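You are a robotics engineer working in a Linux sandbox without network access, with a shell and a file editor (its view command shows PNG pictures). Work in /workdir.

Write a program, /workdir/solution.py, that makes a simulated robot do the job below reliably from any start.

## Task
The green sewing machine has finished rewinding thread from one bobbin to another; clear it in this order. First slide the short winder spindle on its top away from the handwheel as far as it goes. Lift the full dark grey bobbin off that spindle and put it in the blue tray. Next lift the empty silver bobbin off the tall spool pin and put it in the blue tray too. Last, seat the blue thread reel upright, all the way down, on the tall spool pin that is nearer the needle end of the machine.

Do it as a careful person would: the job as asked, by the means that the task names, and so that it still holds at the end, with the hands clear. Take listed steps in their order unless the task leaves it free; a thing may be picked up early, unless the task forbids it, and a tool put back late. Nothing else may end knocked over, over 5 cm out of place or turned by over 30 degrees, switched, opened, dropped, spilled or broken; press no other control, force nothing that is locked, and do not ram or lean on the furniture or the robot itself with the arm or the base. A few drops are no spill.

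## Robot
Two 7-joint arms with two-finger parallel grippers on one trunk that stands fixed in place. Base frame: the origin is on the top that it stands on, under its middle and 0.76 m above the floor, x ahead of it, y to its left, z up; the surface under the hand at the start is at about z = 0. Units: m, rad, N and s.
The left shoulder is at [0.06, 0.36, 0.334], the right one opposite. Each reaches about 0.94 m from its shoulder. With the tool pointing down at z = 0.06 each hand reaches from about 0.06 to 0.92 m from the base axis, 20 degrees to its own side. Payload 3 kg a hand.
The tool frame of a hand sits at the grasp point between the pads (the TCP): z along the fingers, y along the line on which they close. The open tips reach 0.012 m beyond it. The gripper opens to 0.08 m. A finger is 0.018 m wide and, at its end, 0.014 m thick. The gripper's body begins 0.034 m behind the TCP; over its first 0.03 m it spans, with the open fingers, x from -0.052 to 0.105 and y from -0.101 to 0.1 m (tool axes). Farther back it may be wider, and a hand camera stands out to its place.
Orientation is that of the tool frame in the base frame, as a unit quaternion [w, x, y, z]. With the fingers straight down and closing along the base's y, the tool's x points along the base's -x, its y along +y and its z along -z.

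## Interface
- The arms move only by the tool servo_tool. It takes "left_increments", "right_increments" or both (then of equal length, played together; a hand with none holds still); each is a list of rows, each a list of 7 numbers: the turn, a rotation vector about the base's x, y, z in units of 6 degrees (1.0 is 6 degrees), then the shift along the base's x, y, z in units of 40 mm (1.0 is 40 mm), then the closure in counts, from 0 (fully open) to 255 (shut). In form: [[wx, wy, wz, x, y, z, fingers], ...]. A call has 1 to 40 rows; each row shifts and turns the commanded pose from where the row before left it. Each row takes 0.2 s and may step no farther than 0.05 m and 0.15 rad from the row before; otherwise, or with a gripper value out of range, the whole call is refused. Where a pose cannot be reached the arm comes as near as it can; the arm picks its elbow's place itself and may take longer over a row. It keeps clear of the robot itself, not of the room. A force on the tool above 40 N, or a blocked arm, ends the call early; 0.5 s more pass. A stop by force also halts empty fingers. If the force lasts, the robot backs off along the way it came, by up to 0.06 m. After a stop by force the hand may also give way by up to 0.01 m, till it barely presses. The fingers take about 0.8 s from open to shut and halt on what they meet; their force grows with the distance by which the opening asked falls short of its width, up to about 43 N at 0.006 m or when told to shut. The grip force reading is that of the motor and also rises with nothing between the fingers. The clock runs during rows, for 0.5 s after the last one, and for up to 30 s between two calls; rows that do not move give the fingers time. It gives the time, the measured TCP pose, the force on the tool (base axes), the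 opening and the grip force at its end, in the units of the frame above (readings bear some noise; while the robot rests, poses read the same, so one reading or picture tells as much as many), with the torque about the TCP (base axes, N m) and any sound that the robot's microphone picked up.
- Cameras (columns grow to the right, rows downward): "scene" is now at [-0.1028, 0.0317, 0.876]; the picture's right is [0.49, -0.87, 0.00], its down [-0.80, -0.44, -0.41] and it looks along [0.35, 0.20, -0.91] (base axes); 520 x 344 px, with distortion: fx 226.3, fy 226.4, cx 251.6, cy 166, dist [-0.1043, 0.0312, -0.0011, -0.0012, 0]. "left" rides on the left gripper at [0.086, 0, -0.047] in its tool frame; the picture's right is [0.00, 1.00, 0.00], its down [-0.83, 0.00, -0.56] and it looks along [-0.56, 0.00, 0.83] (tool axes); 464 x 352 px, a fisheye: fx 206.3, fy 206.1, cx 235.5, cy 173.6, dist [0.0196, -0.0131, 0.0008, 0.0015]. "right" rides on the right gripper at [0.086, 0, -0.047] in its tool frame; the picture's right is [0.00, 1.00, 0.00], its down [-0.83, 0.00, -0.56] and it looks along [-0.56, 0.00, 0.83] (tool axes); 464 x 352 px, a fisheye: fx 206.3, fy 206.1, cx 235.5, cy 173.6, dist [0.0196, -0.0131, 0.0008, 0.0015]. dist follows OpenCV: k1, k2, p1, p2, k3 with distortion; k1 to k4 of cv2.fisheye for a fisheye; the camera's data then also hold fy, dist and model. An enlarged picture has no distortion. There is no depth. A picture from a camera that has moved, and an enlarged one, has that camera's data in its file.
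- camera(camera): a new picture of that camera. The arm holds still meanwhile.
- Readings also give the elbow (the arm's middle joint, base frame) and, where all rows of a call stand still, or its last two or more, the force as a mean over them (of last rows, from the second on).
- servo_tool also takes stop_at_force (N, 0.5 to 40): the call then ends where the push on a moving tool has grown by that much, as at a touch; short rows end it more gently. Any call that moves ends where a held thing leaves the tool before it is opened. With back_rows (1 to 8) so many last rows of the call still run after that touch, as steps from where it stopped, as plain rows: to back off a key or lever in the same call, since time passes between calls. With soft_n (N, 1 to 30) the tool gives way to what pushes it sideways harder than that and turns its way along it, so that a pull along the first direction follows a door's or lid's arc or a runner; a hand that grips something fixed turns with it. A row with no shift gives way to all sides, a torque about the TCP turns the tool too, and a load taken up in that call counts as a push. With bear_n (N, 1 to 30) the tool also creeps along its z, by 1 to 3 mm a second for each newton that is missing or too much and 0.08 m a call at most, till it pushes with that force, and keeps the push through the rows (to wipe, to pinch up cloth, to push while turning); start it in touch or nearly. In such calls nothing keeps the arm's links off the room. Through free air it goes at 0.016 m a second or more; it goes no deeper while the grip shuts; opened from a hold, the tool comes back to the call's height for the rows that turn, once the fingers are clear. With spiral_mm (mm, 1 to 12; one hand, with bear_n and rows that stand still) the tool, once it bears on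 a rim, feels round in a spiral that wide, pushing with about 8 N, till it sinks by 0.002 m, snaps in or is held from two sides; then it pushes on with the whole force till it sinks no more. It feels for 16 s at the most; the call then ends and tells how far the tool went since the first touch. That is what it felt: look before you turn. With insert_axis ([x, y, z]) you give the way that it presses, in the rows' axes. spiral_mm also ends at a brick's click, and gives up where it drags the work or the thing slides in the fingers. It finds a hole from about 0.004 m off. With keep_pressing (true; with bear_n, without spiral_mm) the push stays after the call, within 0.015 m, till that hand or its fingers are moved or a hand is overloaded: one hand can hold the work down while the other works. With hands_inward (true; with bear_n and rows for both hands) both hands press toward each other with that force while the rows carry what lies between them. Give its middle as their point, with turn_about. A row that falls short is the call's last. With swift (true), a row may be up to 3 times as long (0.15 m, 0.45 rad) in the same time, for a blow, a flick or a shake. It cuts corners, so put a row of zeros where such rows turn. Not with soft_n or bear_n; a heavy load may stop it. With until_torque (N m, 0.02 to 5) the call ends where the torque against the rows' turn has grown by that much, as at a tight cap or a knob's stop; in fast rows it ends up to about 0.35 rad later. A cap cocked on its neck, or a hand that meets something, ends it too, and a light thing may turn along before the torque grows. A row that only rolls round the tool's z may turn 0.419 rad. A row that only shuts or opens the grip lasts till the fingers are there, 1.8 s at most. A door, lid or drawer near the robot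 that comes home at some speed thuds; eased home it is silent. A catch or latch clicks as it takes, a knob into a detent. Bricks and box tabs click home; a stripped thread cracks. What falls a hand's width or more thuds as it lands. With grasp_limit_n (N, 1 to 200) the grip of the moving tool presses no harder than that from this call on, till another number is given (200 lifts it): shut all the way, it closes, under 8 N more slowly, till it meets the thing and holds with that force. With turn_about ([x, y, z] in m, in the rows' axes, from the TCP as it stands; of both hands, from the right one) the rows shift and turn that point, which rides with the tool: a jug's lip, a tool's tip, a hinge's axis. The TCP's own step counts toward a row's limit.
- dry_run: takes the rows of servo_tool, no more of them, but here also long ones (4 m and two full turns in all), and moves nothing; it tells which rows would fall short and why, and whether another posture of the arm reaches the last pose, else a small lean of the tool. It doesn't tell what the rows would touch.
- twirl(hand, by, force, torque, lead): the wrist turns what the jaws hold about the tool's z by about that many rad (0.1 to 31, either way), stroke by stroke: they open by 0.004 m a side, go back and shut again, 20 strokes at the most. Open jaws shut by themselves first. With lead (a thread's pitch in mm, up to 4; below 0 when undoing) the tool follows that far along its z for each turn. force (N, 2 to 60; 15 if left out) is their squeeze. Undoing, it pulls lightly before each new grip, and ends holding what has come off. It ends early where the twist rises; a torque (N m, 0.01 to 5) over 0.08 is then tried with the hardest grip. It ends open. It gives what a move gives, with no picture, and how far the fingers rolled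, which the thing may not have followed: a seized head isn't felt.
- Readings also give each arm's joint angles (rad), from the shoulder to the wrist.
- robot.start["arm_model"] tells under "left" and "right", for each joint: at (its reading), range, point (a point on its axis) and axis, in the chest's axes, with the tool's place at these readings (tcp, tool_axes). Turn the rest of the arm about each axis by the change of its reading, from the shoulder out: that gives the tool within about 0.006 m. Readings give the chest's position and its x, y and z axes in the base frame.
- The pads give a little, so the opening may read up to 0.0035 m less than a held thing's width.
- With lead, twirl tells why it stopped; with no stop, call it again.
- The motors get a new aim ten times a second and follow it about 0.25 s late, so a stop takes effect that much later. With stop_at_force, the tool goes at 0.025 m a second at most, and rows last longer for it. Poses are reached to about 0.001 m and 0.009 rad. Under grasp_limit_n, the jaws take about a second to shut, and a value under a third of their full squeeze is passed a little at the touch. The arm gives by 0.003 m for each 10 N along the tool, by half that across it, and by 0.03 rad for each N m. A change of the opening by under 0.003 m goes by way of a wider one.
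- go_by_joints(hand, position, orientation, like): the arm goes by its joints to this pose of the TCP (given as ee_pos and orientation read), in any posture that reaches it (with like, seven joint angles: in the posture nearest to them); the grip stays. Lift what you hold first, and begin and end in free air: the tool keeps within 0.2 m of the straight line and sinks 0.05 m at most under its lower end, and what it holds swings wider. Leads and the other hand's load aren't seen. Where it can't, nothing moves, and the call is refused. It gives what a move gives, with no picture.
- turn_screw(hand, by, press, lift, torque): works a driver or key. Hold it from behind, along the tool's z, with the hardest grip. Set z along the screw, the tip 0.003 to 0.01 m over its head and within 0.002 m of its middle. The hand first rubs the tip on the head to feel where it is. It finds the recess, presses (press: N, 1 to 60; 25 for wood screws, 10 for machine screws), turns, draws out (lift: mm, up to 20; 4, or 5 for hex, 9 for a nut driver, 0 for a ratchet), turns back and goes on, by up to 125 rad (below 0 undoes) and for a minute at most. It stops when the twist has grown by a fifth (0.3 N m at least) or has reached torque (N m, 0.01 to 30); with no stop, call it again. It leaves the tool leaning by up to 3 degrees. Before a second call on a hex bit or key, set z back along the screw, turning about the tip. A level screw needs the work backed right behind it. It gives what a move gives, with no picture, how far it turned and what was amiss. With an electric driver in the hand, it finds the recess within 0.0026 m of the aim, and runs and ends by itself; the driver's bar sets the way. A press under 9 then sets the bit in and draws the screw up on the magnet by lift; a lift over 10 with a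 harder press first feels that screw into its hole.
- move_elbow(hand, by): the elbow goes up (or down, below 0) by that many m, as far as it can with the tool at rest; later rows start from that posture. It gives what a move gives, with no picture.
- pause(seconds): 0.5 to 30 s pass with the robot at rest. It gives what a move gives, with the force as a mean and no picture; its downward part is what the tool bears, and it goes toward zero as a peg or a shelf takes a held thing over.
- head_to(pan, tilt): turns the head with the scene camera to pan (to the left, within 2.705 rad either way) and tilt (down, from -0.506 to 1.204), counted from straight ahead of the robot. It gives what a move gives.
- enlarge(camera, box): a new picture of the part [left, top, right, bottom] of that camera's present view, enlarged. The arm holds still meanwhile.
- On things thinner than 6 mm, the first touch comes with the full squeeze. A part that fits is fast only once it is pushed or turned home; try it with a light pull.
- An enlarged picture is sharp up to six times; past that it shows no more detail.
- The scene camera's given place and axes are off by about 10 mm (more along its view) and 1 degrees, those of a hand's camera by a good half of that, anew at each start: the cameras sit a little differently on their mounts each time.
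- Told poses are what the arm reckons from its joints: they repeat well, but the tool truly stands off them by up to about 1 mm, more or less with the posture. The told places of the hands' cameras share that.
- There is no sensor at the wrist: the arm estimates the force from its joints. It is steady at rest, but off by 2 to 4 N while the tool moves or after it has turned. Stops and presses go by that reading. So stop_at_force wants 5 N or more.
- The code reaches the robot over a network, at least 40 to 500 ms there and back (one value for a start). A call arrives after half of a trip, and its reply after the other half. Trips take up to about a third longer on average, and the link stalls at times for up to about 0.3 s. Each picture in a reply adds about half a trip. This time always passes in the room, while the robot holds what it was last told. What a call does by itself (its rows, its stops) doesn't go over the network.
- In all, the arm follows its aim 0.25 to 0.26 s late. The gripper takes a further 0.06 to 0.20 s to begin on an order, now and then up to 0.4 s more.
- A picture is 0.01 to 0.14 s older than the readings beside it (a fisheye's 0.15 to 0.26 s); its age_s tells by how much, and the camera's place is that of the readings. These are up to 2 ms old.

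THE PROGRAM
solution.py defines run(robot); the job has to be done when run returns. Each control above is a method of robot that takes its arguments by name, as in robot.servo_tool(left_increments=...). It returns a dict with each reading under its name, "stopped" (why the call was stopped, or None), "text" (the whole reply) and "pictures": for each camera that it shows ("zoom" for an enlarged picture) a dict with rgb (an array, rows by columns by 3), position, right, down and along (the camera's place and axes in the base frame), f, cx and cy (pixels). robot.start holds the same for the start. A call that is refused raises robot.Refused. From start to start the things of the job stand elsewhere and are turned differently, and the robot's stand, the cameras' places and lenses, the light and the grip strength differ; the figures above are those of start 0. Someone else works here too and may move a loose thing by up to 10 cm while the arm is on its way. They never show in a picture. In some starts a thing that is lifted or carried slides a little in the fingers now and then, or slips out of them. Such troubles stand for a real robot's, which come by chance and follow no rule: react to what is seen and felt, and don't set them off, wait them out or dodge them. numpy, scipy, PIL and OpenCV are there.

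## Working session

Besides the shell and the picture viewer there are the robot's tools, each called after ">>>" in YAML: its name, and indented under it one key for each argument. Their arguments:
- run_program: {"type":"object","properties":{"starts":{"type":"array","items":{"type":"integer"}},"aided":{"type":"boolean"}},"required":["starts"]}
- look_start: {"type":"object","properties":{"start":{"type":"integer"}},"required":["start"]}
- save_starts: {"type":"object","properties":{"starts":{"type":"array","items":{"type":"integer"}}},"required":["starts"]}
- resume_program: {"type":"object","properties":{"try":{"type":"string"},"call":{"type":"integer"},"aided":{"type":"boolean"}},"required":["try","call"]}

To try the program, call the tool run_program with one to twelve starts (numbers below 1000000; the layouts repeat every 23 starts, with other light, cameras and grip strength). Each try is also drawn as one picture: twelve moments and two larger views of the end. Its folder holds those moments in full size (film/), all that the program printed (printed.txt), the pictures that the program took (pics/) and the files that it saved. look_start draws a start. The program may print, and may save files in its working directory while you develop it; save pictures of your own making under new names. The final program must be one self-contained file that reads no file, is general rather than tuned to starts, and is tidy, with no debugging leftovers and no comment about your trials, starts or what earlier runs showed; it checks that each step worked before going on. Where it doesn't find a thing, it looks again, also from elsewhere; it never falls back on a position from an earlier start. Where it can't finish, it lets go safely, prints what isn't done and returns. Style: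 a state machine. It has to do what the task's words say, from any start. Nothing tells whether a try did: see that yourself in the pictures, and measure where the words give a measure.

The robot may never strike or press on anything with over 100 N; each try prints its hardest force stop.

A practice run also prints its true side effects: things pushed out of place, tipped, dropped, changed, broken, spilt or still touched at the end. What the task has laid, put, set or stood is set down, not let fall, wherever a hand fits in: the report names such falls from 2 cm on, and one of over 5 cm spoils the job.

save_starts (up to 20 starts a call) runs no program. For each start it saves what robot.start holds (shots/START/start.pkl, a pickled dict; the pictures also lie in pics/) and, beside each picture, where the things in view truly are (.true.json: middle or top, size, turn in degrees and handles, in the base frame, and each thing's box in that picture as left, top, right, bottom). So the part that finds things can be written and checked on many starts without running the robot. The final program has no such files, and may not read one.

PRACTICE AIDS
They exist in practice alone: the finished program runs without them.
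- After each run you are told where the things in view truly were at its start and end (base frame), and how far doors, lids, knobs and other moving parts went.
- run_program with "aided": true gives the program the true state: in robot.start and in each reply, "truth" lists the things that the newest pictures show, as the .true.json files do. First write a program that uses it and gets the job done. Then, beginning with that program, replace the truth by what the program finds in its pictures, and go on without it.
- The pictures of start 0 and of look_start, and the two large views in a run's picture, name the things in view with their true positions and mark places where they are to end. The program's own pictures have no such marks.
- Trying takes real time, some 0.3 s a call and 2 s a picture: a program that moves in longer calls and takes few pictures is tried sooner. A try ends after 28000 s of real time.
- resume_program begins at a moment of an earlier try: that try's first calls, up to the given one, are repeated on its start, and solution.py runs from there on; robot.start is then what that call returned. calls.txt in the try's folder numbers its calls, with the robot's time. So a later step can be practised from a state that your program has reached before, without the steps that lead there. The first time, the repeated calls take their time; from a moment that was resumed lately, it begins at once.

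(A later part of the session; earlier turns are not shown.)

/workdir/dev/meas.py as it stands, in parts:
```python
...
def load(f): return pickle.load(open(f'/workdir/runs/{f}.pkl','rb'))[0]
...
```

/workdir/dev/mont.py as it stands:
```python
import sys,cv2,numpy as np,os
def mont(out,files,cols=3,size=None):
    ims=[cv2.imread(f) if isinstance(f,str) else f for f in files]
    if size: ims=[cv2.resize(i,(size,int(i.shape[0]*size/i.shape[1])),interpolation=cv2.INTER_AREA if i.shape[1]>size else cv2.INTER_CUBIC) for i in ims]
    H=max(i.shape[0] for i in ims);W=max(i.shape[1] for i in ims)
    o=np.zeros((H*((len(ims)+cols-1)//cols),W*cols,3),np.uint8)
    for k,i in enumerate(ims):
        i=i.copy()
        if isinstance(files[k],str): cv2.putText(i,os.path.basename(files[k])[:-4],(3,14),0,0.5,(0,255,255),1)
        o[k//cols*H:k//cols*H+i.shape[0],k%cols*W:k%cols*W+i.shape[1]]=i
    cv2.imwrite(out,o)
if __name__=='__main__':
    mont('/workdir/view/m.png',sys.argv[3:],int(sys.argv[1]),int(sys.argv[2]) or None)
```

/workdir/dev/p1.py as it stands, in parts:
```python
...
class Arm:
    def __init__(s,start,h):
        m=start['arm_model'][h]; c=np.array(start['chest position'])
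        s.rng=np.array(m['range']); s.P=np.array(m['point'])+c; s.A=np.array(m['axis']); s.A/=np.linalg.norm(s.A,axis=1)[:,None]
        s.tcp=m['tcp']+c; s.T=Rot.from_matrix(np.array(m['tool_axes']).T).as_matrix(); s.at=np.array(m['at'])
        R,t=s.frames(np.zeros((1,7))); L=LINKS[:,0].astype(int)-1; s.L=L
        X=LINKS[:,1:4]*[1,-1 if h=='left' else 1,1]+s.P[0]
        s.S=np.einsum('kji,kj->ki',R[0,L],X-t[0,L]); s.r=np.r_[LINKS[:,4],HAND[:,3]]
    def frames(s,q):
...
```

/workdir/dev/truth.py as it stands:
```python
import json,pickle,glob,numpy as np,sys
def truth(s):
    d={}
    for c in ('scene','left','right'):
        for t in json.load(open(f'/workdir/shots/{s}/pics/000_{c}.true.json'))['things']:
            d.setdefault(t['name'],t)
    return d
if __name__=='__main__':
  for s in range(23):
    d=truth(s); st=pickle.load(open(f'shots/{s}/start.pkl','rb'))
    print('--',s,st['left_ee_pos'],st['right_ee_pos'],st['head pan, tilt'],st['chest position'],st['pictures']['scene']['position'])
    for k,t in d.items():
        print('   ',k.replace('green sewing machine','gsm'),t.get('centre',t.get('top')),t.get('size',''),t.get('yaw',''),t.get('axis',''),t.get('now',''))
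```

View /workdir/view/m.png

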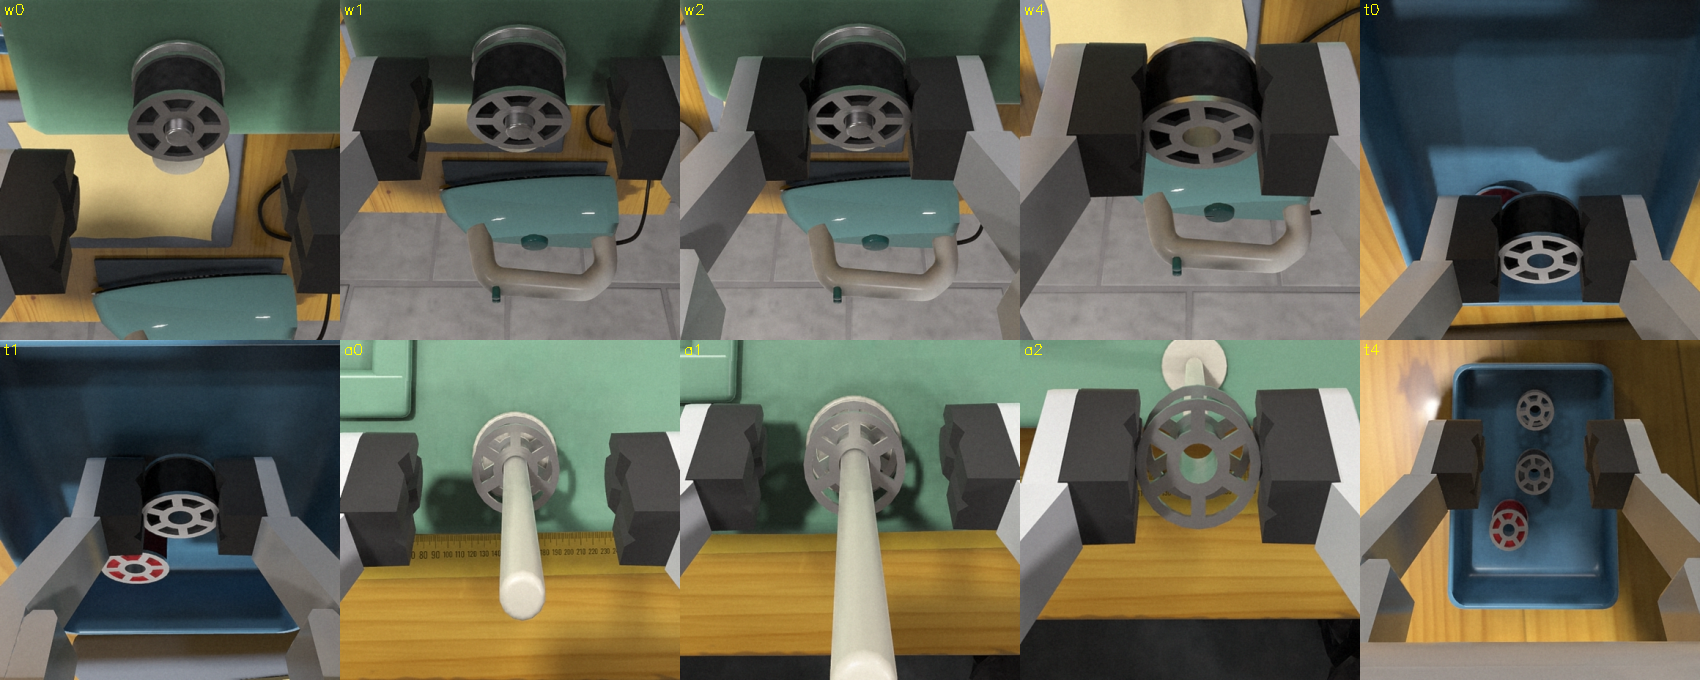

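>>> run_program:
  starts: [0]

```text
start 0: the program ran to its end; ended at 37 s after 28 calls; force stops 0; side effects: none; picture: runs/007_start0/film.png
truly, at the start (base frame, m): bobbin middle [0.362, 0.179, 0.287], turned 0.0 degrees; blue bobbin tray top [0.23, 0.02, 0.003], turned 85.0 degrees; empty bobbin middle [0.39, 0.352, 0.285], turned 0.0 degrees; thread reel middle [-0.037, 0.205, 0.028], turned 20.0 degrees; green sewing machine left spool pin top [0.39, 0.352, 0.279], turned -90.0 degrees; green sewing machine carry grip middle [0.368, 0.288, 0.28], turned to -0.0 degrees (shut 0.0, open 90.0); green sewing machine handwheel middle [0.37, 0.137, 0.218], turned to -0.0 degrees (shut 0.0, open 360.0); green sewing machine tension dial middle [0.315, 0.383, 0.228], turned to 60.0 degrees (shut 0.0, open 180.0); green sewing machine stitch length slider middle [0.314, 0.229, 0.223], slid to 0.022 (shut 0.0, open 0.033)
truly, at the end (base frame, m): bobbin middle [0.362, 0.179, 0.287], turned 0.0 degrees; blue bobbin tray top [0.23, 0.02, 0.003], turned 85.0 degrees; empty bobbin middle [0.39, 0.352, 0.285], turned 0.0 degrees; thread reel middle [-0.037, 0.205, 0.028], turned 20.0 degrees; green sewing machine left spool pin top [0.39, 0.352, 0.279], turned -90.0 degrees; green sewing machine reverse lever middle [0.309, 0.168, 0.102], slid to -0.0 (shut 0.0, open 0.012); green sewing machine stitch dial middle [0.31, 0.224, 0.135], turned to 0.0 degrees (shut 0.0, open 250.0); bobbin tray middle [0.23, 0.02, 0.011], turned 85.0 degrees; green sewing machine stitch length slider middle [0.314, 0.229, 0.223], slid to 0.022 (shut 0.0, open 0.033); bobbin middle [0.215, -0.005, 0.01], turned 0.0 degrees; green sewing machine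 power switch middle [0.337, 0.136, 0.032], slid to 0.0 (shut 0.0, open 0.008); green sewing machine handwheel middle [0.37, 0.137, 0.218], turned to -0.0 degrees (shut 0.0, open 360.0); green sewing machine middle [0.367, 0.336, 0.172], turned -90.0 degrees; green sewing machine carry grip middle [0.368, 0.288, 0.28], turned to -0.0 degrees (shut 0.0, open 90.0); green sewing machine run button middle [0.318, 0.383, 0.203], slid to -0.0 (shut 0.0, open 0.003); green sewing machine tension dial middle [0.315, 0.383, 0.228], turned to 60.0 degrees (shut 0.0, open 180.0)
truly, parts that move: green sewing machine carry grip turns from 0 (shut) to 90 (open) degrees: -0 at the start, -0 to -0 on the way, -0 at the end; green sewing machine handwheel turns from 0 (shut) to 360 (open) degrees: -0 at the start, -0 to -0 on the way, -0 at the end; green sewing machine tension dial turns from 0 (shut) to 180 (open) degrees: 60 at the start, 60 to 60 on the way, 60 at the end; green sewing machine stitch length slider slides from 0 (shut) to 33 (open) mm: 22 at the start, 22 to 22 on the way, 22 at the end; iron heat dial turns from 0 (shut) to 270 (open) degrees: 0 at the start, 0 to 0 on the way, 0 at the end; green sewing machine stitch dial turns from 0 (shut) to 250 (open) degrees: 0 at the start, 0 to 0 on the way, 0 at the end; green sewing machine reverse lever slides from 0 (shut) to 12 (open) mm: -0 at the start, -0 to -0 on the way, -0 at the end; green sewing machine presser foot lever turns from 0 (shut) to 70 (open) degrees: 70 at the start, 70 to 70 on the way, 70 at the end
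, 1.9]
move left [0.36 0.1  0.42] err [0.0001 0.0002 0.0005] 36.62 q [0.438, -0.531, 0.227, 2.353, 0.119, 1.306, -0.035] F [0.8, -0.3, 1.5]
t: 10.4
left_ee_pos: [0.3601, 0.1002, 0.4205]
left_orientation: [0.002, 0.314, 0.949, -0.001]
left_ft_force: [0.8, -0.3, 1.5]
left_torque: [0.03, 0.18, 0.05]
left_gripper_width: 0.08
left_grasp_force: 0.1
left_joint angles: [0.438, -0.531, 0.227, 2.353, 0.119, 1.306, -0.035]
left_elbow: [-0.0303, 0. dict_keys(['stopped', 'text', 't', 'left_ee_pos', 'left_orientation', 'left_ft_force', 'left_torque', 'left_gripper_width', 'left_grasp_force', 'left_joint angles', 'left_elbow', 'left hand out of reach, approached as far as the arm can', 'right_ee_pos', 'right_orientation', 'right_ft_force', 'right_torque', 'right_gripper_width', 'right_grasp_force', 'right_joint angles', 'right_elbow', "left joints allow a turn about the tool's z of", 'chest position', 'chest axes', 'head pan, tilt', 'pictures'])
t: 12.0
left_ee_pos: [0.3602, 0.1001, 0.4206]
left_orientation: [0.002, 0.315, 0.949, -0.001]
left_ft_force: [0.6, -0.4, 1.6]
left_mean force: [0.53, -0.47, 1.52]
left_torque: [-0.01, 0.12, 0.06]
left
move left [0.36 0.1  0.42] err [0.0002 0.0001 0.0006] 36.73 q [0.438, -0.531, 0.227, 2.353, 0.119, 1.306, -0.035] F [0.6, -0.4, 1.7]
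move right [ 0.36 -0.25  0.45] err [-0.0001 -0.0006  0.0006] 0.2 q [0.819, -0.82, -0.326, 2.442, -0.239, 1.494, -0.962] F [1.3, -3.6, -3.8]
move right [ 0.36 -0.25  0.5 ] err [0.0007 0.0008 0.    ] 0.41 q [0.911, -1.164, -0.665, 2.583, 0.168, 1.18, -1.134] F [0.8, -4.3, -6.3]
move left [0.36 0.1  0.42] err [-0.0002  0.0003  0.0005] 0.23 q [-0.028, -0.641, 0.59, 2.34, 0.347, 1.368, 1.967] F [0.3, -1.6, -0.3]
move left [0.36 0.1  0.42] err [ 0.0001 -0.0001  0.0005] 144.51 q [-0.794, -1.244, 0.911, 2.262, 0.885, 1.819, 2.075] F [-0.7, -2.5, 1.0]
move left [0.36 0.36 0.55] err [0.0003 0.0015 0.0001] 0.65 q [-0.335, -0.773, 0.185, 2.178, 0.14, 1.73, -0.187] F [-0.7, 0.8, 0.9]
move right [ 0.2  -0.    0.45] err [-0.0007  0.0001 -0.0005] 0.2 q [0.991, -0.557, 0.166, 2.304, 0.086, 1.389, -0.456] F [0.9, -3.8, -3.3]
move right [0.18 0.1  0.25] err [ 0.     -0.0003  0.0009] 0.3 q [0.99, -0.11, 0.326, 2.417, 0.044, 0.833, -0.29] F [0.2, -4.2, -2.3]
move right [0.18 0.1  0.2 ] err [-0.0001 -0.0001 -0.0008] 0.51 q [1.011, -0.01, 0.304, 2.464, 0.017, 0.686, -1.491] F [0.2, -5.5, -3.8]
move right [0.18 0.12 0.15] err [0.0003 0.0001 0.    ] 0.46 q [1.051, 0.117, 0.279, 2.576, 0.169, 0.206, -0.403] F [0.9, -3.7, -3.4]
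```

```bash
cd /workdir/runs/007_start0; python3 ../../dev/mont.py 3 600 g0.png g1.png h1.png h2.png h2m.png h2b.png
```

```text
(no output)
```

View /workdir/view/m.png

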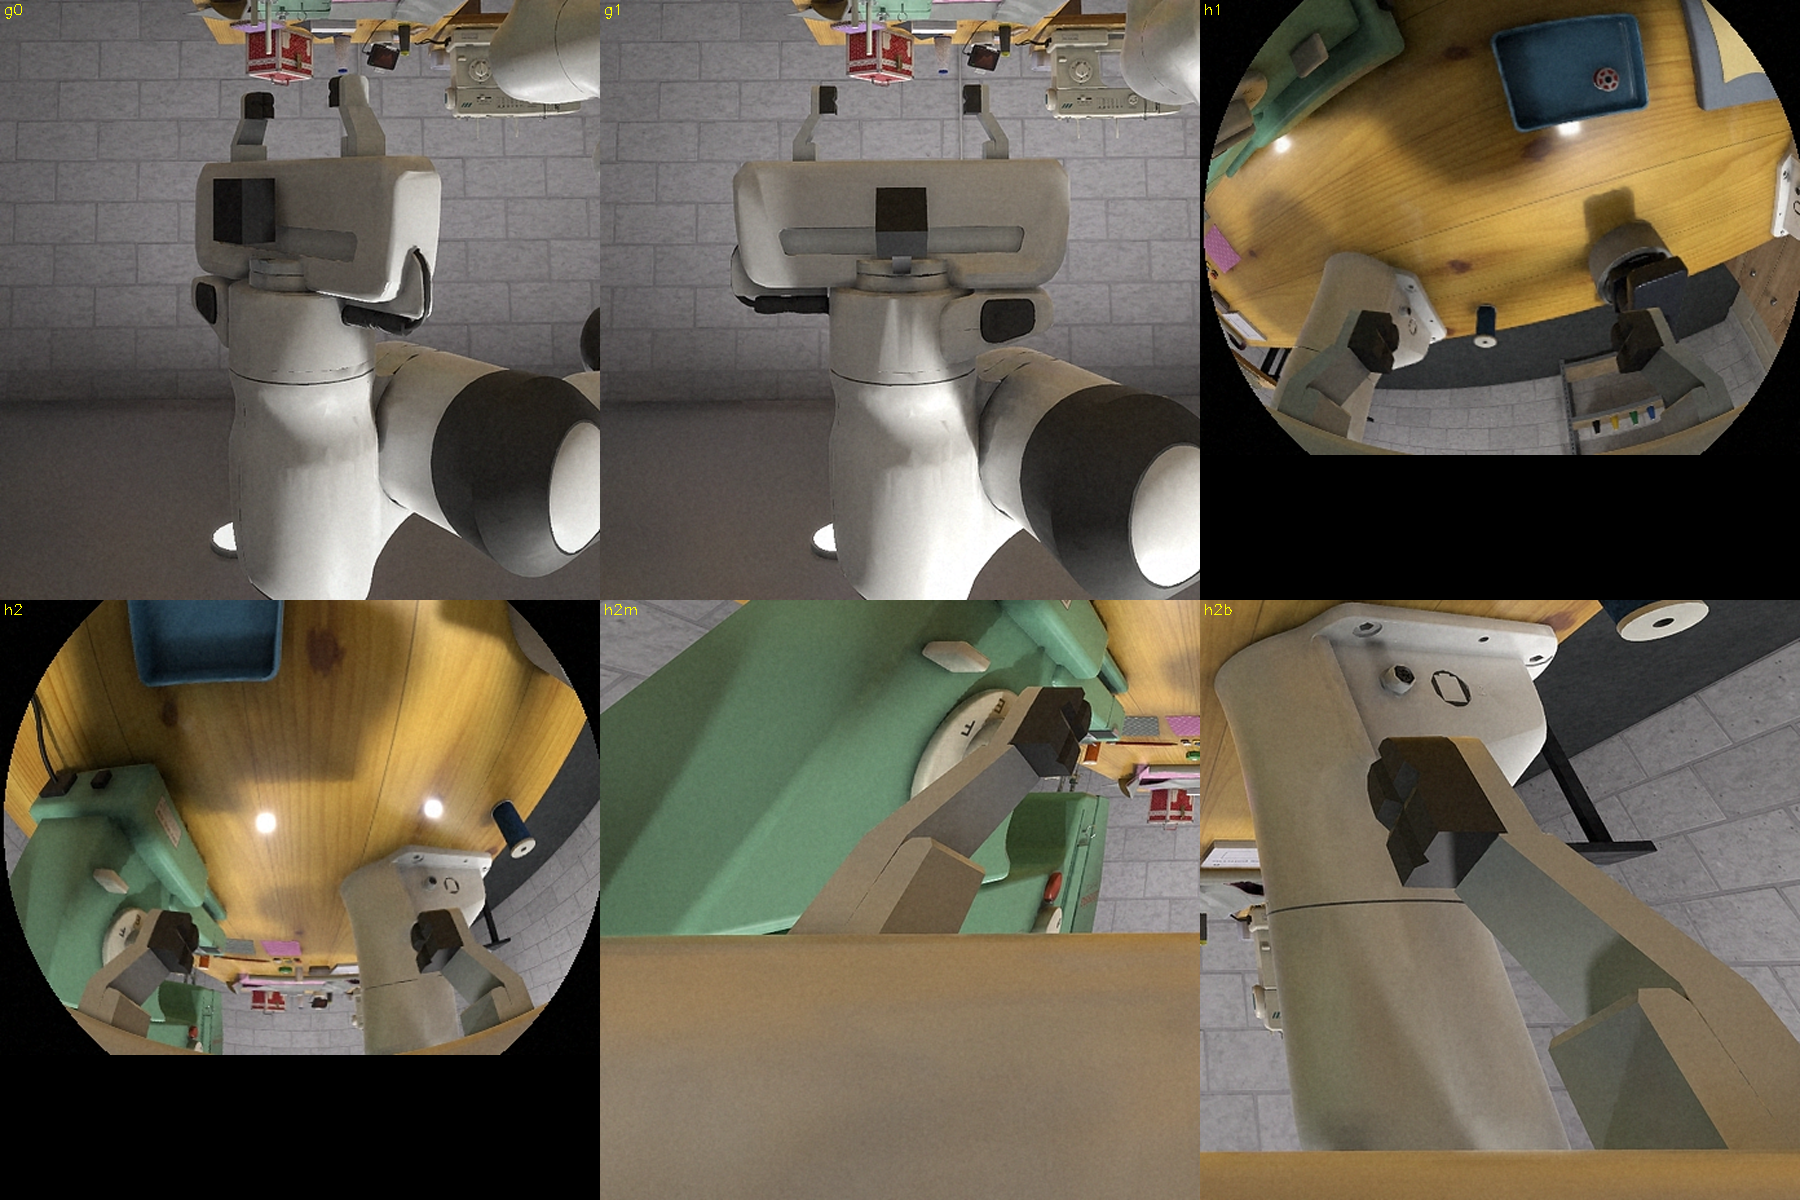

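```bash
mkdir -p /workdir/src; cd /workdir/src; cat > a_head.py <<'E'
"""Clears the sewing machine after rewinding.

The winder spindle is slid to its stop, the full and the empty bobbin go into the tray, and the thread reel is
seated on the spool pin at the needle end. The job is a state machine (class Job); each state checks its result.
Lengths are in metres; a hand's attitude is given as a yaw and a lean in degrees (see attitude).
"""
from dataclasses import dataclass

import cv2
import numpy as np
from scipy.optimize import least_squares
from scipy.spatial.transform import Rotation

UP = np.array([0.0, 0.0, 1.0])

# The machine, in its own frame: the origin on the table under the spool pin at the needle end, x toward its back,
# y from the handwheel toward the needle.
DECK_Z = 0.278
SEAT_Z = 0.279
SEAT_RADIUS = 0.012
PIN_TOP_Z = 0.343
PIN_RADIUS = 0.00275
NEEDLE_PIN = np.array([0.0, 0.0, 0.0])
WHEEL_PIN = np.array([0.0, -0.125, 0.0])
WINDER_ENGAGED = np.array([-0.028, -0.173, 0.0])
WINDER_TRAVEL = 0.011
WINDER_SEAT_Z = 0.281
MACHINE_BOXES = [
    ((-0.096, -0.218, 0.0), (0.050, 0.187, 0.066)),
    ((-0.074, -0.206, 0.0), (0.028, 0.187, 0.282)),
    ((-0.100, -0.196, 0.09), (-0.070, -0.095, 0.17)),
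    ((-0.086, -0.140, 0.19), (-0.070, 0.120, 0.27)),
    ((-0.058, -0.228, 0.18), (0.018, -0.200, 0.258)),
    ((-0.045, 0.060, 0.27), (0.010, 0.120, 0.302)),
    ((0.000, -0.250, 0.0), (0.042, -0.210, 0.05)),
]

BOBBIN_RADIUS = 0.01025
BOBBIN_HEIGHT = 0.012
REEL_RADIUS = 0.0145
REEL_HEIGHT = 0.056
TRAY_HALF = np.array([0.040, 0.057])
TRAY_FLOOR_Z = 0.003
TRAY_RIM_Z = 0.022


class Setback(Exception):
    """A step did not work out; the text says what was seen or felt."""


def unit(v):
    return v / np.linalg.norm(v, axis=-1, keepdims=True)


def at_height(point, z):
    return np.array([point[0], point[1], z])


def attitude(yaw, lean):
    """Tool axes with the jaws closing level. At yaw 0 they close along y and the hand leans toward +x,
    its camera uppermost."""
    angles = np.stack(np.broadcast_arrays(yaw, lean), axis=-1)
    return Rotation.from_euler("ZY", angles, degrees=True).as_matrix() @ np.diag([-1.0, 1.0, -1.0])


@dataclass
class Frame:
    """Where a thing stands on the table: an origin and a turn about z in degrees."""
    x: float
    y: float
    yaw: float

    @property
    def axes(self):
        c, s = np.cos(np.radians(self.yaw)), np.sin(np.radians(self.yaw))
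        return np.array([[c, -s, 0.0], [s, c, 0.0], [0.0, 0.0, 1.0]])

    def outward(self, points):
        return np.asarray(points) @ self.axes.T + (self.x, self.y, 0.0)

    def inward(self, points):
        return (np.asarray(points) - (self.x, self.y, 0.0)) @ self.axes
E
cat > b_plan.py <<'E'


# ---------------------------------------------------------------- the robot's shape, and ways round the things

# Balls that cover the right arm's links: link, place from the shoulder at zero joint angles, radius.
LINK_BALLS = np.array([
    (1, 0, -.075, 0, .058), (1, 0, -.03, 0, .058), (1, 0, -.03, -.07, .06), (1, 0, 0, -.12, .06),
    (1, 0, 0, -.17, .06), (2, 0, .03, 0, .058), (2, 0, .075, 0, .058), (2, 0, .04, .07, .06), (2, 0, 0, .12, .06),
    (2, 0, 0, .17, .06), (3, 0, 0, .216, .06), (3, .02, .01, .256, .06), (3, .0825, .06, .316, .055),
    (3, .0825, .02, .316, .055), (4, .0825, -.02, .316, .055), (4, .0825, -.06, .316, .055),
    (4, .01, -.01, .376, .058), (4, 0, 0, .411, .058), (5, 0, 0, .48, .058), (5, 0, .04, .52, .045),
    (5, 0, .075, .56, .036), (5, 0, .085, .6, .036), (5, 0, .09, .645, .042), (5, 0, .08, .7, .054),
    (5, 0, .04, .7, .052), (6, 0, -.005, .7, .052), (6, -.045, 0, .69, .052), (6, -.088, 0, .665, .048),
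    (6, -.088, 0, .71, .048), (6, -.088, 0, .745, .047), (7, -.088, 0, .775, .047)])
# Balls that cover the hand without its fingers, in the tool frame: body, wrist, cable, camera, rear box.
HAND_BALLS = np.array(
    [(0, y, -.052, .018) for y in np.linspace(-.084, .084, 9)]
    + [(0, y, -.088, .023) for y in np.linspace(-.08, .08, 7)]
    + [(0, side * .066, -.126, .025) for side in (-1, 1)] + [(0, side * .09, -.115, .015) for side in (-1, 1)]
    + [(0, 0, -.105, .034), (.093, 0, -.058, .02), (.065, 0, -.08, .012)]
    + [(-.04, y, z, .017) for y in (-.01, .01) for z in (-.065, -.087)])
FINGER_BALLS = 4
LOAD_BALLS = 3
JOINT_MARGIN = 0.1
ROOMY = 0.03


def box_distance(points, low, high):
    return np.linalg.norm(np.maximum(0.0, np.maximum(low - points, points - high)), axis=-1)


def rod_distance(points, start, end):
    span = np.subtract(end, start)
    along = np.clip((points - start) @ span / (span @ span), 0.0, 1.0)
    return np.linalg.norm(points - start - along[..., None] * span, axis=-1)


def ball_gap(centres, radii, other_centres, other_radii):
    """The least gap between two sets of balls, for each of a batch of postures."""
    square = ((centres ** 2).sum(-1)[..., None] + (other_centres ** 2).sum(-1)[..., None, :]
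              - 2 * centres @ np.swapaxes(other_centres, -1, -2))
    return (np.sqrt(np.maximum(square, 0.0)) - radii[:, None] - other_radii).min(axis=(-1, -2))


class Chain:
    """Kinematics of one arm. Every method takes a batch of postures."""

    def __init__(self, start, side):
        model = start["arm_model"][side]
        chest, axes = np.array(start["chest position"]), np.array(start["chest axes"])
        self.rest = np.array(model["at"])
        self.low, self.high = np.array(model["range"]).T
        self.points = np.array(model["point"]) @ axes + chest
        self.axes = unit(np.array(model["axis"]) @ axes)
        self.tcp = np.array(model["tcp"]) @ axes + chest
        self.tool = Rotation.from_matrix((np.array(model["tool_axes"]) @ axes).T).as_matrix()
        self.shoulder = self.points[0]
        self.crosses = np.cross(np.eye(3), self.axes[:, None, :])
        self.ball_link = LINK_BALLS[:, 0].astype(int) - 1
        upright = LINK_BALLS[:, 1:4] * (1, -1 if side == "left" else 1, 1) + self.shoulder
        turns, shifts = self.links(np.zeros((1, 7)))
        self.ball_rest = np.einsum("kji,kj->ki", turns[0, self.ball_link], upright - shifts[0, self.ball_link])

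    def links(self, q):
        """How far each link has turned and shifted from where the model has it."""
        turns, shifts = np.empty((len(q), 7, 3, 3)), np.empty((len(q), 7, 3))
        turn, shift = np.eye(3)[None], np.zeros((1, 3))
        for i, cross in enumerate(self.crosses):
            angle = (q[:, i] - self.rest[i])[:, None, None]
            joint = np.eye(3) + np.sin(angle) * cross + (1 - np.cos(angle)) * (cross @ cross)
            shift = shift + (turn @ (self.points[i] - joint @ self.points[i])[..., None])[..., 0]
            turn = turn @ joint
            turns[:, i], shifts[:, i] = turn, shift
        return turns, shifts

    def tool_pose(self, q):
        turns, shifts = self.links(q)
        return turns[:, 6] @ self.tcp + shifts[:, 6], turns[:, 6] @ self.tool

    def solve(self, q, position, axes, steps, bounded=False):
        """Least-norm steps toward a tool pose, as the servo takes them. Gives the postures and which arrived."""
        for step in range(steps + 1):
            turns, shifts = self.links(q)
            tcp = turns[:, 6] @ self.tcp + shifts[:, 6]
            twist = Rotation.from_matrix(axes @ np.swapaxes(turns[:, 6] @ self.tool, 1, 2)).as_rotvec()
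            error = np.hstack([position - tcp, twist])
            if step == steps:
                break
            joint_axes = (turns @ self.axes[..., None])[..., 0]
            joint_points = (turns @ self.points[..., None])[..., 0] + shifts
            jacobian = np.concatenate([np.cross(joint_axes, tcp[:, None] - joint_points), joint_axes], axis=2)
            pull = np.linalg.solve(np.swapaxes(jacobian, 1, 2) @ jacobian + 1e-4 * np.eye(6), error[..., None])
            q = q + np.clip((jacobian @ pull)[..., 0], -0.5, 0.5)
            if bounded:
                q = np.clip(q, self.low + JOINT_MARGIN, self.high - JOINT_MARGIN)
        return q, np.abs(error * (1, 1, 1, 0.2, 0.2, 0.2)).max(axis=1) < 0.001

    def balls(self, q, tool_balls):
        """Centres and radii of the balls of the links, followed by those that ride with the tool."""
        turns, shifts = self.links(q)
        links = (turns[:, self.ball_link] @ self.ball_rest[..., None])[..., 0] + shifts[:, self.ball_link]
        tcp = turns[:, 6] @ self.tcp + shifts[:, 6]
        riding = tool_balls[:, :3] @ np.swapaxes(turns[:, 6] @ self.tool, 1, 2) + tcp[:, None]
        return np.concatenate([links, riding], axis=1), np.r_[LINK_BALLS[:, 4], tool_balls[:, 3]]


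def finger_balls(opening):
    return np.array([(0, side * (opening / 2 + out), z, radius) for side in (-1, 1)
                     for out, z, radius in ((0.007, 0.003, 0.011), (0.015, -0.022, 0.013))])


@dataclass
class Reach:
    """A way to work at a point: the hand's attitude, the posture at the entry, and the room along the way in."""
    yaw: float
    lean: float
    entry: np.ndarray
    room: float
    merit: float

    @property
    def axes(self):
        return attitude(self.yaw, self.lean)


class Planner:
    """Finds postures and joint paths for one arm that keep clear of the robot and of the things known."""

    def __init__(self, chain, tool_balls, other_chain, other_balls, machine, tray, reel):
        self.chain, self.tool_balls = chain, np.vstack([HAND_BALLS, tool_balls])
        self.feet = [at_height(c.shoulder, 0.0) for c in (chain, other_chain)]
        self.other_balls, self.machine, self.tray, self.reel = other_balls, machine, tray, reel
        self.random = np.random.default_rng()

    def room(self, q):
        """For each posture, the least gap to anything; negative where it touches or nears a joint's end."""
        centres, radii = self.chain.balls(q, self.tool_balls)
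        trunk, wrist = np.searchsorted(self.chain.ball_link, (2, 4))
        points, sizes = centres[:, trunk:], radii[trunk:]
        gaps = [2 * (points[..., 2] - sizes) + sizes - 0.02,
                box_distance(points, (-0.14, -0.035, 0.06), (0.072, 0.035, 0.115)),
                rod_distance(points, (0, 0, 0), (0, 0, 0.03)) - 0.056,
                rod_distance(points, (0.005, 0, 0.11), (-0.135, 0, 0.87)) - 0.026,
                np.linalg.norm(points - (-0.12, 0, 0.9), axis=-1) - 0.11]
        for foot in self.feet:
            gaps.append(box_distance(points - foot, (-0.155, -0.096, 0.0), (0.03, 0.096, 0.022)))
            gaps.append(box_distance(points - foot, (-0.135, -0.072, 0.0), (0.0, 0.072, 0.1)))
            gaps.append(rod_distance(points - foot, (0, 0, -0.05), (0, 0, 0.08)) - 0.073)
        if self.machine:
            local = self.machine.inward(points)
            gaps += [box_distance(local, low, high) for low, high in MACHINE_BOXES]
            gaps += [rod_distance(local, pin, pin + PIN_TOP_Z * UP) for pin in (NEEDLE_PIN, WHEEL_PIN)]
        if self.tray:
            gaps.append(box_distance(self.tray.inward(points), np.r_[-TRAY_HALF, 0], np.r_[TRAY_HALF, TRAY_RIM_Z])
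                        + 0.01)
        if self.reel is not None:
            gaps.append(rod_distance(points, at_height(self.reel, 0.0), at_height(self.reel, REEL_HEIGHT - 0.008))
                        - REEL_RADIUS - 0.003)
        return np.min([(np.min(gaps, axis=0) - sizes).min(axis=1),
                       ball_gap(centres[:, wrist:], radii[wrist:], centres[:, :trunk], radii[:trunk]) - 0.005,
                       ball_gap(points, sizes, *self.other_balls) - 0.01,
                       0.2 * (np.minimum(q - self.chain.low, self.high_gap(q)).min(axis=1) - JOINT_MARGIN / 2)],
                      axis=0)

    def high_gap(self, q):
        return self.chain.high - q

    def follow(self, q, position, axes, way):
        """The postures in which a straight servo move by `way` ends, and the least room along it."""
        room = self.room(q)
        steps = max(1, int(np.ceil(np.linalg.norm(way, axis=-1).max() / 0.02)))
        for share in np.linspace(0, 1, steps + 1)[1:]:
            q, arrived = self.chain.solve(q, position + share * way, axes, 2)
            room = np.minimum(room, np.where(arrived, self.room(q), -1.0))
        return q, room

    def reaches(self, now, place, yaws, leans, rise, yaw_play=0.0, count=600):
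        """Ways to come straight down by `rise` to the TCP position place(axes), the best first."""
        chain, random = self.chain, self.random
        yaw = random.choice(yaws, count) + random.uniform(-yaw_play, yaw_play, count)
        lean = random.choice(leans, count)
        q = random.uniform((-0.6, -0.9, -1.2, 1.4, -1.4, 0.2, -3.3), (2.2, 0.9, 1.2, 2.8, 1.4, 2.2, 1.8), (count, 7))
        q[::3, :6] = now[:6]
        kept = np.empty((0, 18))
        for search in range(4):
            axes = attitude(yaw, lean)
            q, arrived = chain.solve(q, place(axes), axes, 14 if search == 0 else 6, bounded=True)
            arrived[arrived] = self.room(q[arrived]) > -0.015 if arrived.any() else False
            if arrived.any():
                q, yaw, lean, axes = q[arrived], yaw[arrived], lean[arrived], axes[arrived]
                entry, room = self.follow(q, place(axes), axes, rise * UP)
                slack = np.minimum(q - chain.low, chain.high - q).min(axis=1)
                merit = (np.minimum(room, ROOMY) + 0.01 * np.minimum(slack, 0.5)
                         - 0.002 * np.linalg.norm(entry - now, axis=1))
                kept = np.vstack([kept, np.c_[yaw, lean, room, merit, q, entry]])
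                kept = kept[np.argsort(-kept[:, 3])[:60]]
            if not len(kept):
                return []
            parents = kept[random.integers(len(kept), size=count // 3)]
            yaw = parents[:, 0] + (random.normal(0, 6, len(parents)) if yaw_play else 0.0)
            lean, q = parents[:, 1], parents[:, 4:11] + random.normal(0, 0.25, (len(parents), 7))
        return [Reach(row[0], row[1], row[11:], row[2], row[3]) for row in kept]

    def free(self, start, end, margin):
        shares = np.linspace(0, 1, 2 + int(np.abs(end - start).max() / 0.025))[1:, None]
        return self.room(start + shares * (end - start)).min() >= margin

    def path(self, start, goal):
        """Postures from start to goal, joined by straight joint moves that keep clear; None if none is found."""
        margin = min(0.025, self.room(np.array([start, goal])).min() - 0.003)
        if self.free(start, goal, margin):
            return [goal]
        trees = [[(start, None)], [(goal, None)]]
        low = np.maximum(np.minimum(start, goal) - 0.9, self.chain.low + JOINT_MARGIN)
        high = np.minimum(np.maximum(start, goal) + 0.9, self.chain.high - JOINT_MARGIN)
        for attempt in range(1200):
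            growing, other = trees[attempt % 2], trees[1 - attempt % 2]
            tip = self.grow(growing, self.random.uniform(low, high), margin, 1)
            met = tip and self.grow(other, tip[0], margin, 20)
            if met and np.allclose(met[0], tip[0]):
                halves = [[], []]
                for half, node in zip(halves, (met, tip) if attempt % 2 else (tip, met)):
                    while node:
                        half.append(node[0])
                        node = node[1]
                return self.shorten(halves[0][::-1] + halves[1][1:], margin)[1:]
        return None

    def grow(self, tree, target, margin, steps):
        node = tree[np.argmin(np.linalg.norm([q for q, _ in tree] - target, axis=1))]
        newest = None
        for _ in range(steps):
            distance = np.linalg.norm(target - node[0])
            q = node[0] + (target - node[0]) * min(1.0, 0.35 / max(distance, 1e-9))
            if not self.free(node[0], q, margin):
                break
            newest = node = (q, node)
            tree.append(node)
            if distance <= 0.35:
                break
        return newest

    def shorten(self, path, margin):
        """Drops the corners that aren't needed and pulls the rest toward the straight way."""
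        for _ in range(6):
            i = 0
            while i < len(path) - 2:
                j = next(j for j in range(len(path) - 1, i, -1) if j == i + 1 or self.free(path[i], path[j], margin))
                path = path[:i + 1] + path[j:]
                i += 1
            for i in range(1, len(path) - 1):
                for joints in list(np.eye(7)) + [np.ones(7)]:
                    q = path[i] + 0.4 * joints * ((path[i - 1] + path[i + 1]) / 2 - path[i])
                    if self.free(path[i - 1], q, margin) and self.free(q, path[i + 1], margin):
                        path[i] = q
        return path
E
cd ../dev; cat > p3.py <<'E'
import pickle,time,sys,os
os.environ['OPENBLAS_NUM_THREADS']='1'
exec(open('/workdir/src/a_head.py').read()+open('/workdir/src/b_plan.py').read())
from truth import truth
np.set_printoptions(precision=2,suppress=True,linewidth=160)
st=pickle.load(open('/workdir/shots/0/start.pkl','rb'))
ch={h:Chain(st,h) for h in ('left','right')}
PARK={'left':np.array([-1.3,-.2,0,1.7,0,1.6,0]),'right':np.array([-.2,-.3,0,1.8,0,1.6,0])}
print([ch[h].tool_pose(PARK[h][None])[0] for h in ch])
for s in range(int(sys.argv[1]),23,2):
    d=truth(s);pin=d['empty bobbin']['centre'];reel=np.array(d['thread reel']['centre']);t=d['blue bobbin tray']['top']
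    M=Frame(pin[0],pin[1],0);T=Frame(t[0],t[1],-5);out=f'{s} {reel[:2]}'
    for h,o,leans in (('left','right',[30]),('left','right',[-30,-15,0,15,45,60]),('right','left',[-30,-15,0,15,30,45,60])):
        c,r=ch[o].balls(PARK[o][None],HAND_BALLS)
        P=Planner(ch[h],finger_balls(.05),ch[o],(c[0],r),M,T,None);t0=time.time()
        R=P.reaches(PARK[h],lambda a:at_height(reel,.044),np.arange(0,360,10),leans,.06,5,1500)
        if R:
            r=R[0];t1=time.time();path=P.path(PARK[h],r.entry) if r.room>.005 else None
            out+=f' | {h[0]} lean {r.lean:.0f} yaw {r.yaw:.0f} room {r.room*1000:.0f} n{len(path) if path else 0} {t1-t0:.1f}+{time.time()-t1:.1f}s'
        else: out+=' | -'
    print(out,flush=True)
E
python3 p3.py 0 > o0 & python3 p3.py 1 > o1; wait; cat o0 o1 | sort -n
```

```text
0 [-0.04  0.2 ] | l lean 30 yaw 244 room 16 n2 2.7+2.8s | l lean 45 yaw 228 room 30 n0 2.3+5.5s | r lean -15 yaw 47 room 30 n3 2.3+3.2s
[array([[0.19, 0.83, 0.57]]), array([[ 0.51, -0.45,  0.57]])]
[array([[0.19, 0.83, 0.57]]), array([[ 0.51, -0.45,  0.57]])]
1 [0.31 0.09] | l lean 30 yaw 303 room 7 n2 3.4+1.1s | l lean 60 yaw 265 room 26 n3 2.5+1.0s | r lean 60 yaw 271 room 25 n2 2.2+1.0s
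2 [0.24 0.24] | - | l lean 60 yaw 226 room 0 n0 1.3+0.0s | r lean -30 yaw 19 room 24 n0 2.2+4.5s
3 [0.02 0.16] | l lean 30 yaw 222 room 16 n4 1.6+4.9s | l lean 60 yaw 180 room 18 n2 1.6+1.3s | r lean 15 yaw 106 room 32 n0 2.2+5.4s
4 [0.36 0.07] | l lean 30 yaw 210 room 5 n2 2.2+1.0s | l lean 60 yaw 244 room 30 n3 2.3+1.3s | r lean -30 yaw 75 room 25 n1 1.9+0.0s
5 [0.25 0.1 ] | l lean 30 yaw 155 room 7 n3 2.0+2.1s | l lean 60 yaw 176 room 22 n3 2.0+2.0s | r lean 60 yaw 177 room 23 n3 1.8+1.9s
6 [0.19 0.08] | l lean 30 yaw 237 room 30 n3 2.5+1.5s | l lean 15 yaw 258 room 31 n3 2.6+1.8s | r lean 0 yaw 73 room 30 n2 3.1+0.9s
7 [0.2  0.19] | l lean 30 yaw 272 room 9 n2 1.7+0.9s | l lean 45 yaw 258 room 30 n2 1.7+0.7s | r lean 0 yaw 59 room 30 n3 2.0+1.1s
8 [0.09 0.09] | l lean 30 yaw 358 room 16 n3 2.1+1.3s | l lean 15 yaw 110 room 20 n4 2.0+2.2s | r lean 45 yaw 49 room 32 n3 2.5+1.3s
9 [0.04 0.13] | l lean 30 yaw 24 room 20 n3 1.8+1.4s | l lean 0 yaw 310 room 18 n3 1.6+2.6s | r lean 45 yaw 27 room 30 n2 2.6+0.6s
10 [0.25 0.1 ] | l lean 30 yaw 154 room 3 n0 2.3+0.0s | l lean 60 yaw 183 room 17 n4 2.5+2.2s | r lean 60 yaw 178 room 23 n3 2.4+1.7s
11 [0.04 0.19] | l lean 30 yaw 269 room 11 n3 1.5+2.2s | l lean 60 yaw 200 room 19 n1 1.6+0.0s | r lean -30 yaw 125 room 34 n2 2.5+1.1s
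12 [0.11 0.2 ] | l lean 30 yaw 305 room 2 n0 1.1+0.0s | l lean 60 yaw 306 room 30 n4 2.0+2.2s | r lean -15 yaw 117 room 32 n2 2.9+1.1s
13 [0.11 0.07] | l lean 30 yaw 1 room 24 n2 2.0+0.8s | l lean 45 yaw 1 room 24 n3 2.5+1.4s | r lean 60 yaw 64 room 30 n2 2.4+1.5s
14 [0.21 0.23] | l lean 30 yaw 305 room -18 n0 0.9+0.0s | l lean -15 yaw 42 room 18 n3 1.8+2.3s | r lean 45 yaw 228 room 26 n3 2.6+2.1s
15 [0.16 0.2 ] | l lean 30 yaw 323 room 12 n2 1.6+0.7s | l lean 60 yaw 268 room 30 n4 1.8+2.0s | r lean 0 yaw 110 room 30 n3 2.5+2.6s
16 [0.04 0.18] | l lean 30 yaw 273 room 10 n0 1.5+5.4s | l lean 60 yaw 342 room 20 n2 1.8+0.8s | r lean 0 yaw 46 room 31 n4 2.2+7.5s
17 [0.06 0.22] | - | l lean 60 yaw 294 room 23 n2 1.9+1.2s | r lean -15 yaw 95 room 30 n2 2.7+1.5s
18 [0.07 0.2 ] | - | l lean 60 yaw 325 room 28 n3 2.1+1.4s | r lean 0 yaw 121 room 30 n2 3.1+0.6s
19 [0.28 0.11] | l lean 30 yaw 309 room 23 n2 2.9+1.0s | l lean 60 yaw 299 room 30 n2 2.7+0.6s | r lean -30 yaw 112 room 32 n1 2.5+0.0s
20 [0.15 0.25] | - | l lean 60 yaw 274 room 27 n3 1.6+1.3s | r lean -15 yaw 115 room 30 n3 2.7+2.1s
21 [0.06 0.06] | l lean 30 yaw 75 room 6 n2 1.8+0.9s | l lean 45 yaw 58 room 9 n3 2.4+2.4s | r lean 45 yaw 68 room 14 n2 2.0+0.6s
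22 [0.14 0.17] | l lean 30 yaw 322 room 13 n2 2.2+1.0s | l lean 45 yaw 267 room 30 n3 2.3+1.7s | r lean 0 yaw 100 room 40 n3 5.3+1.3s
```

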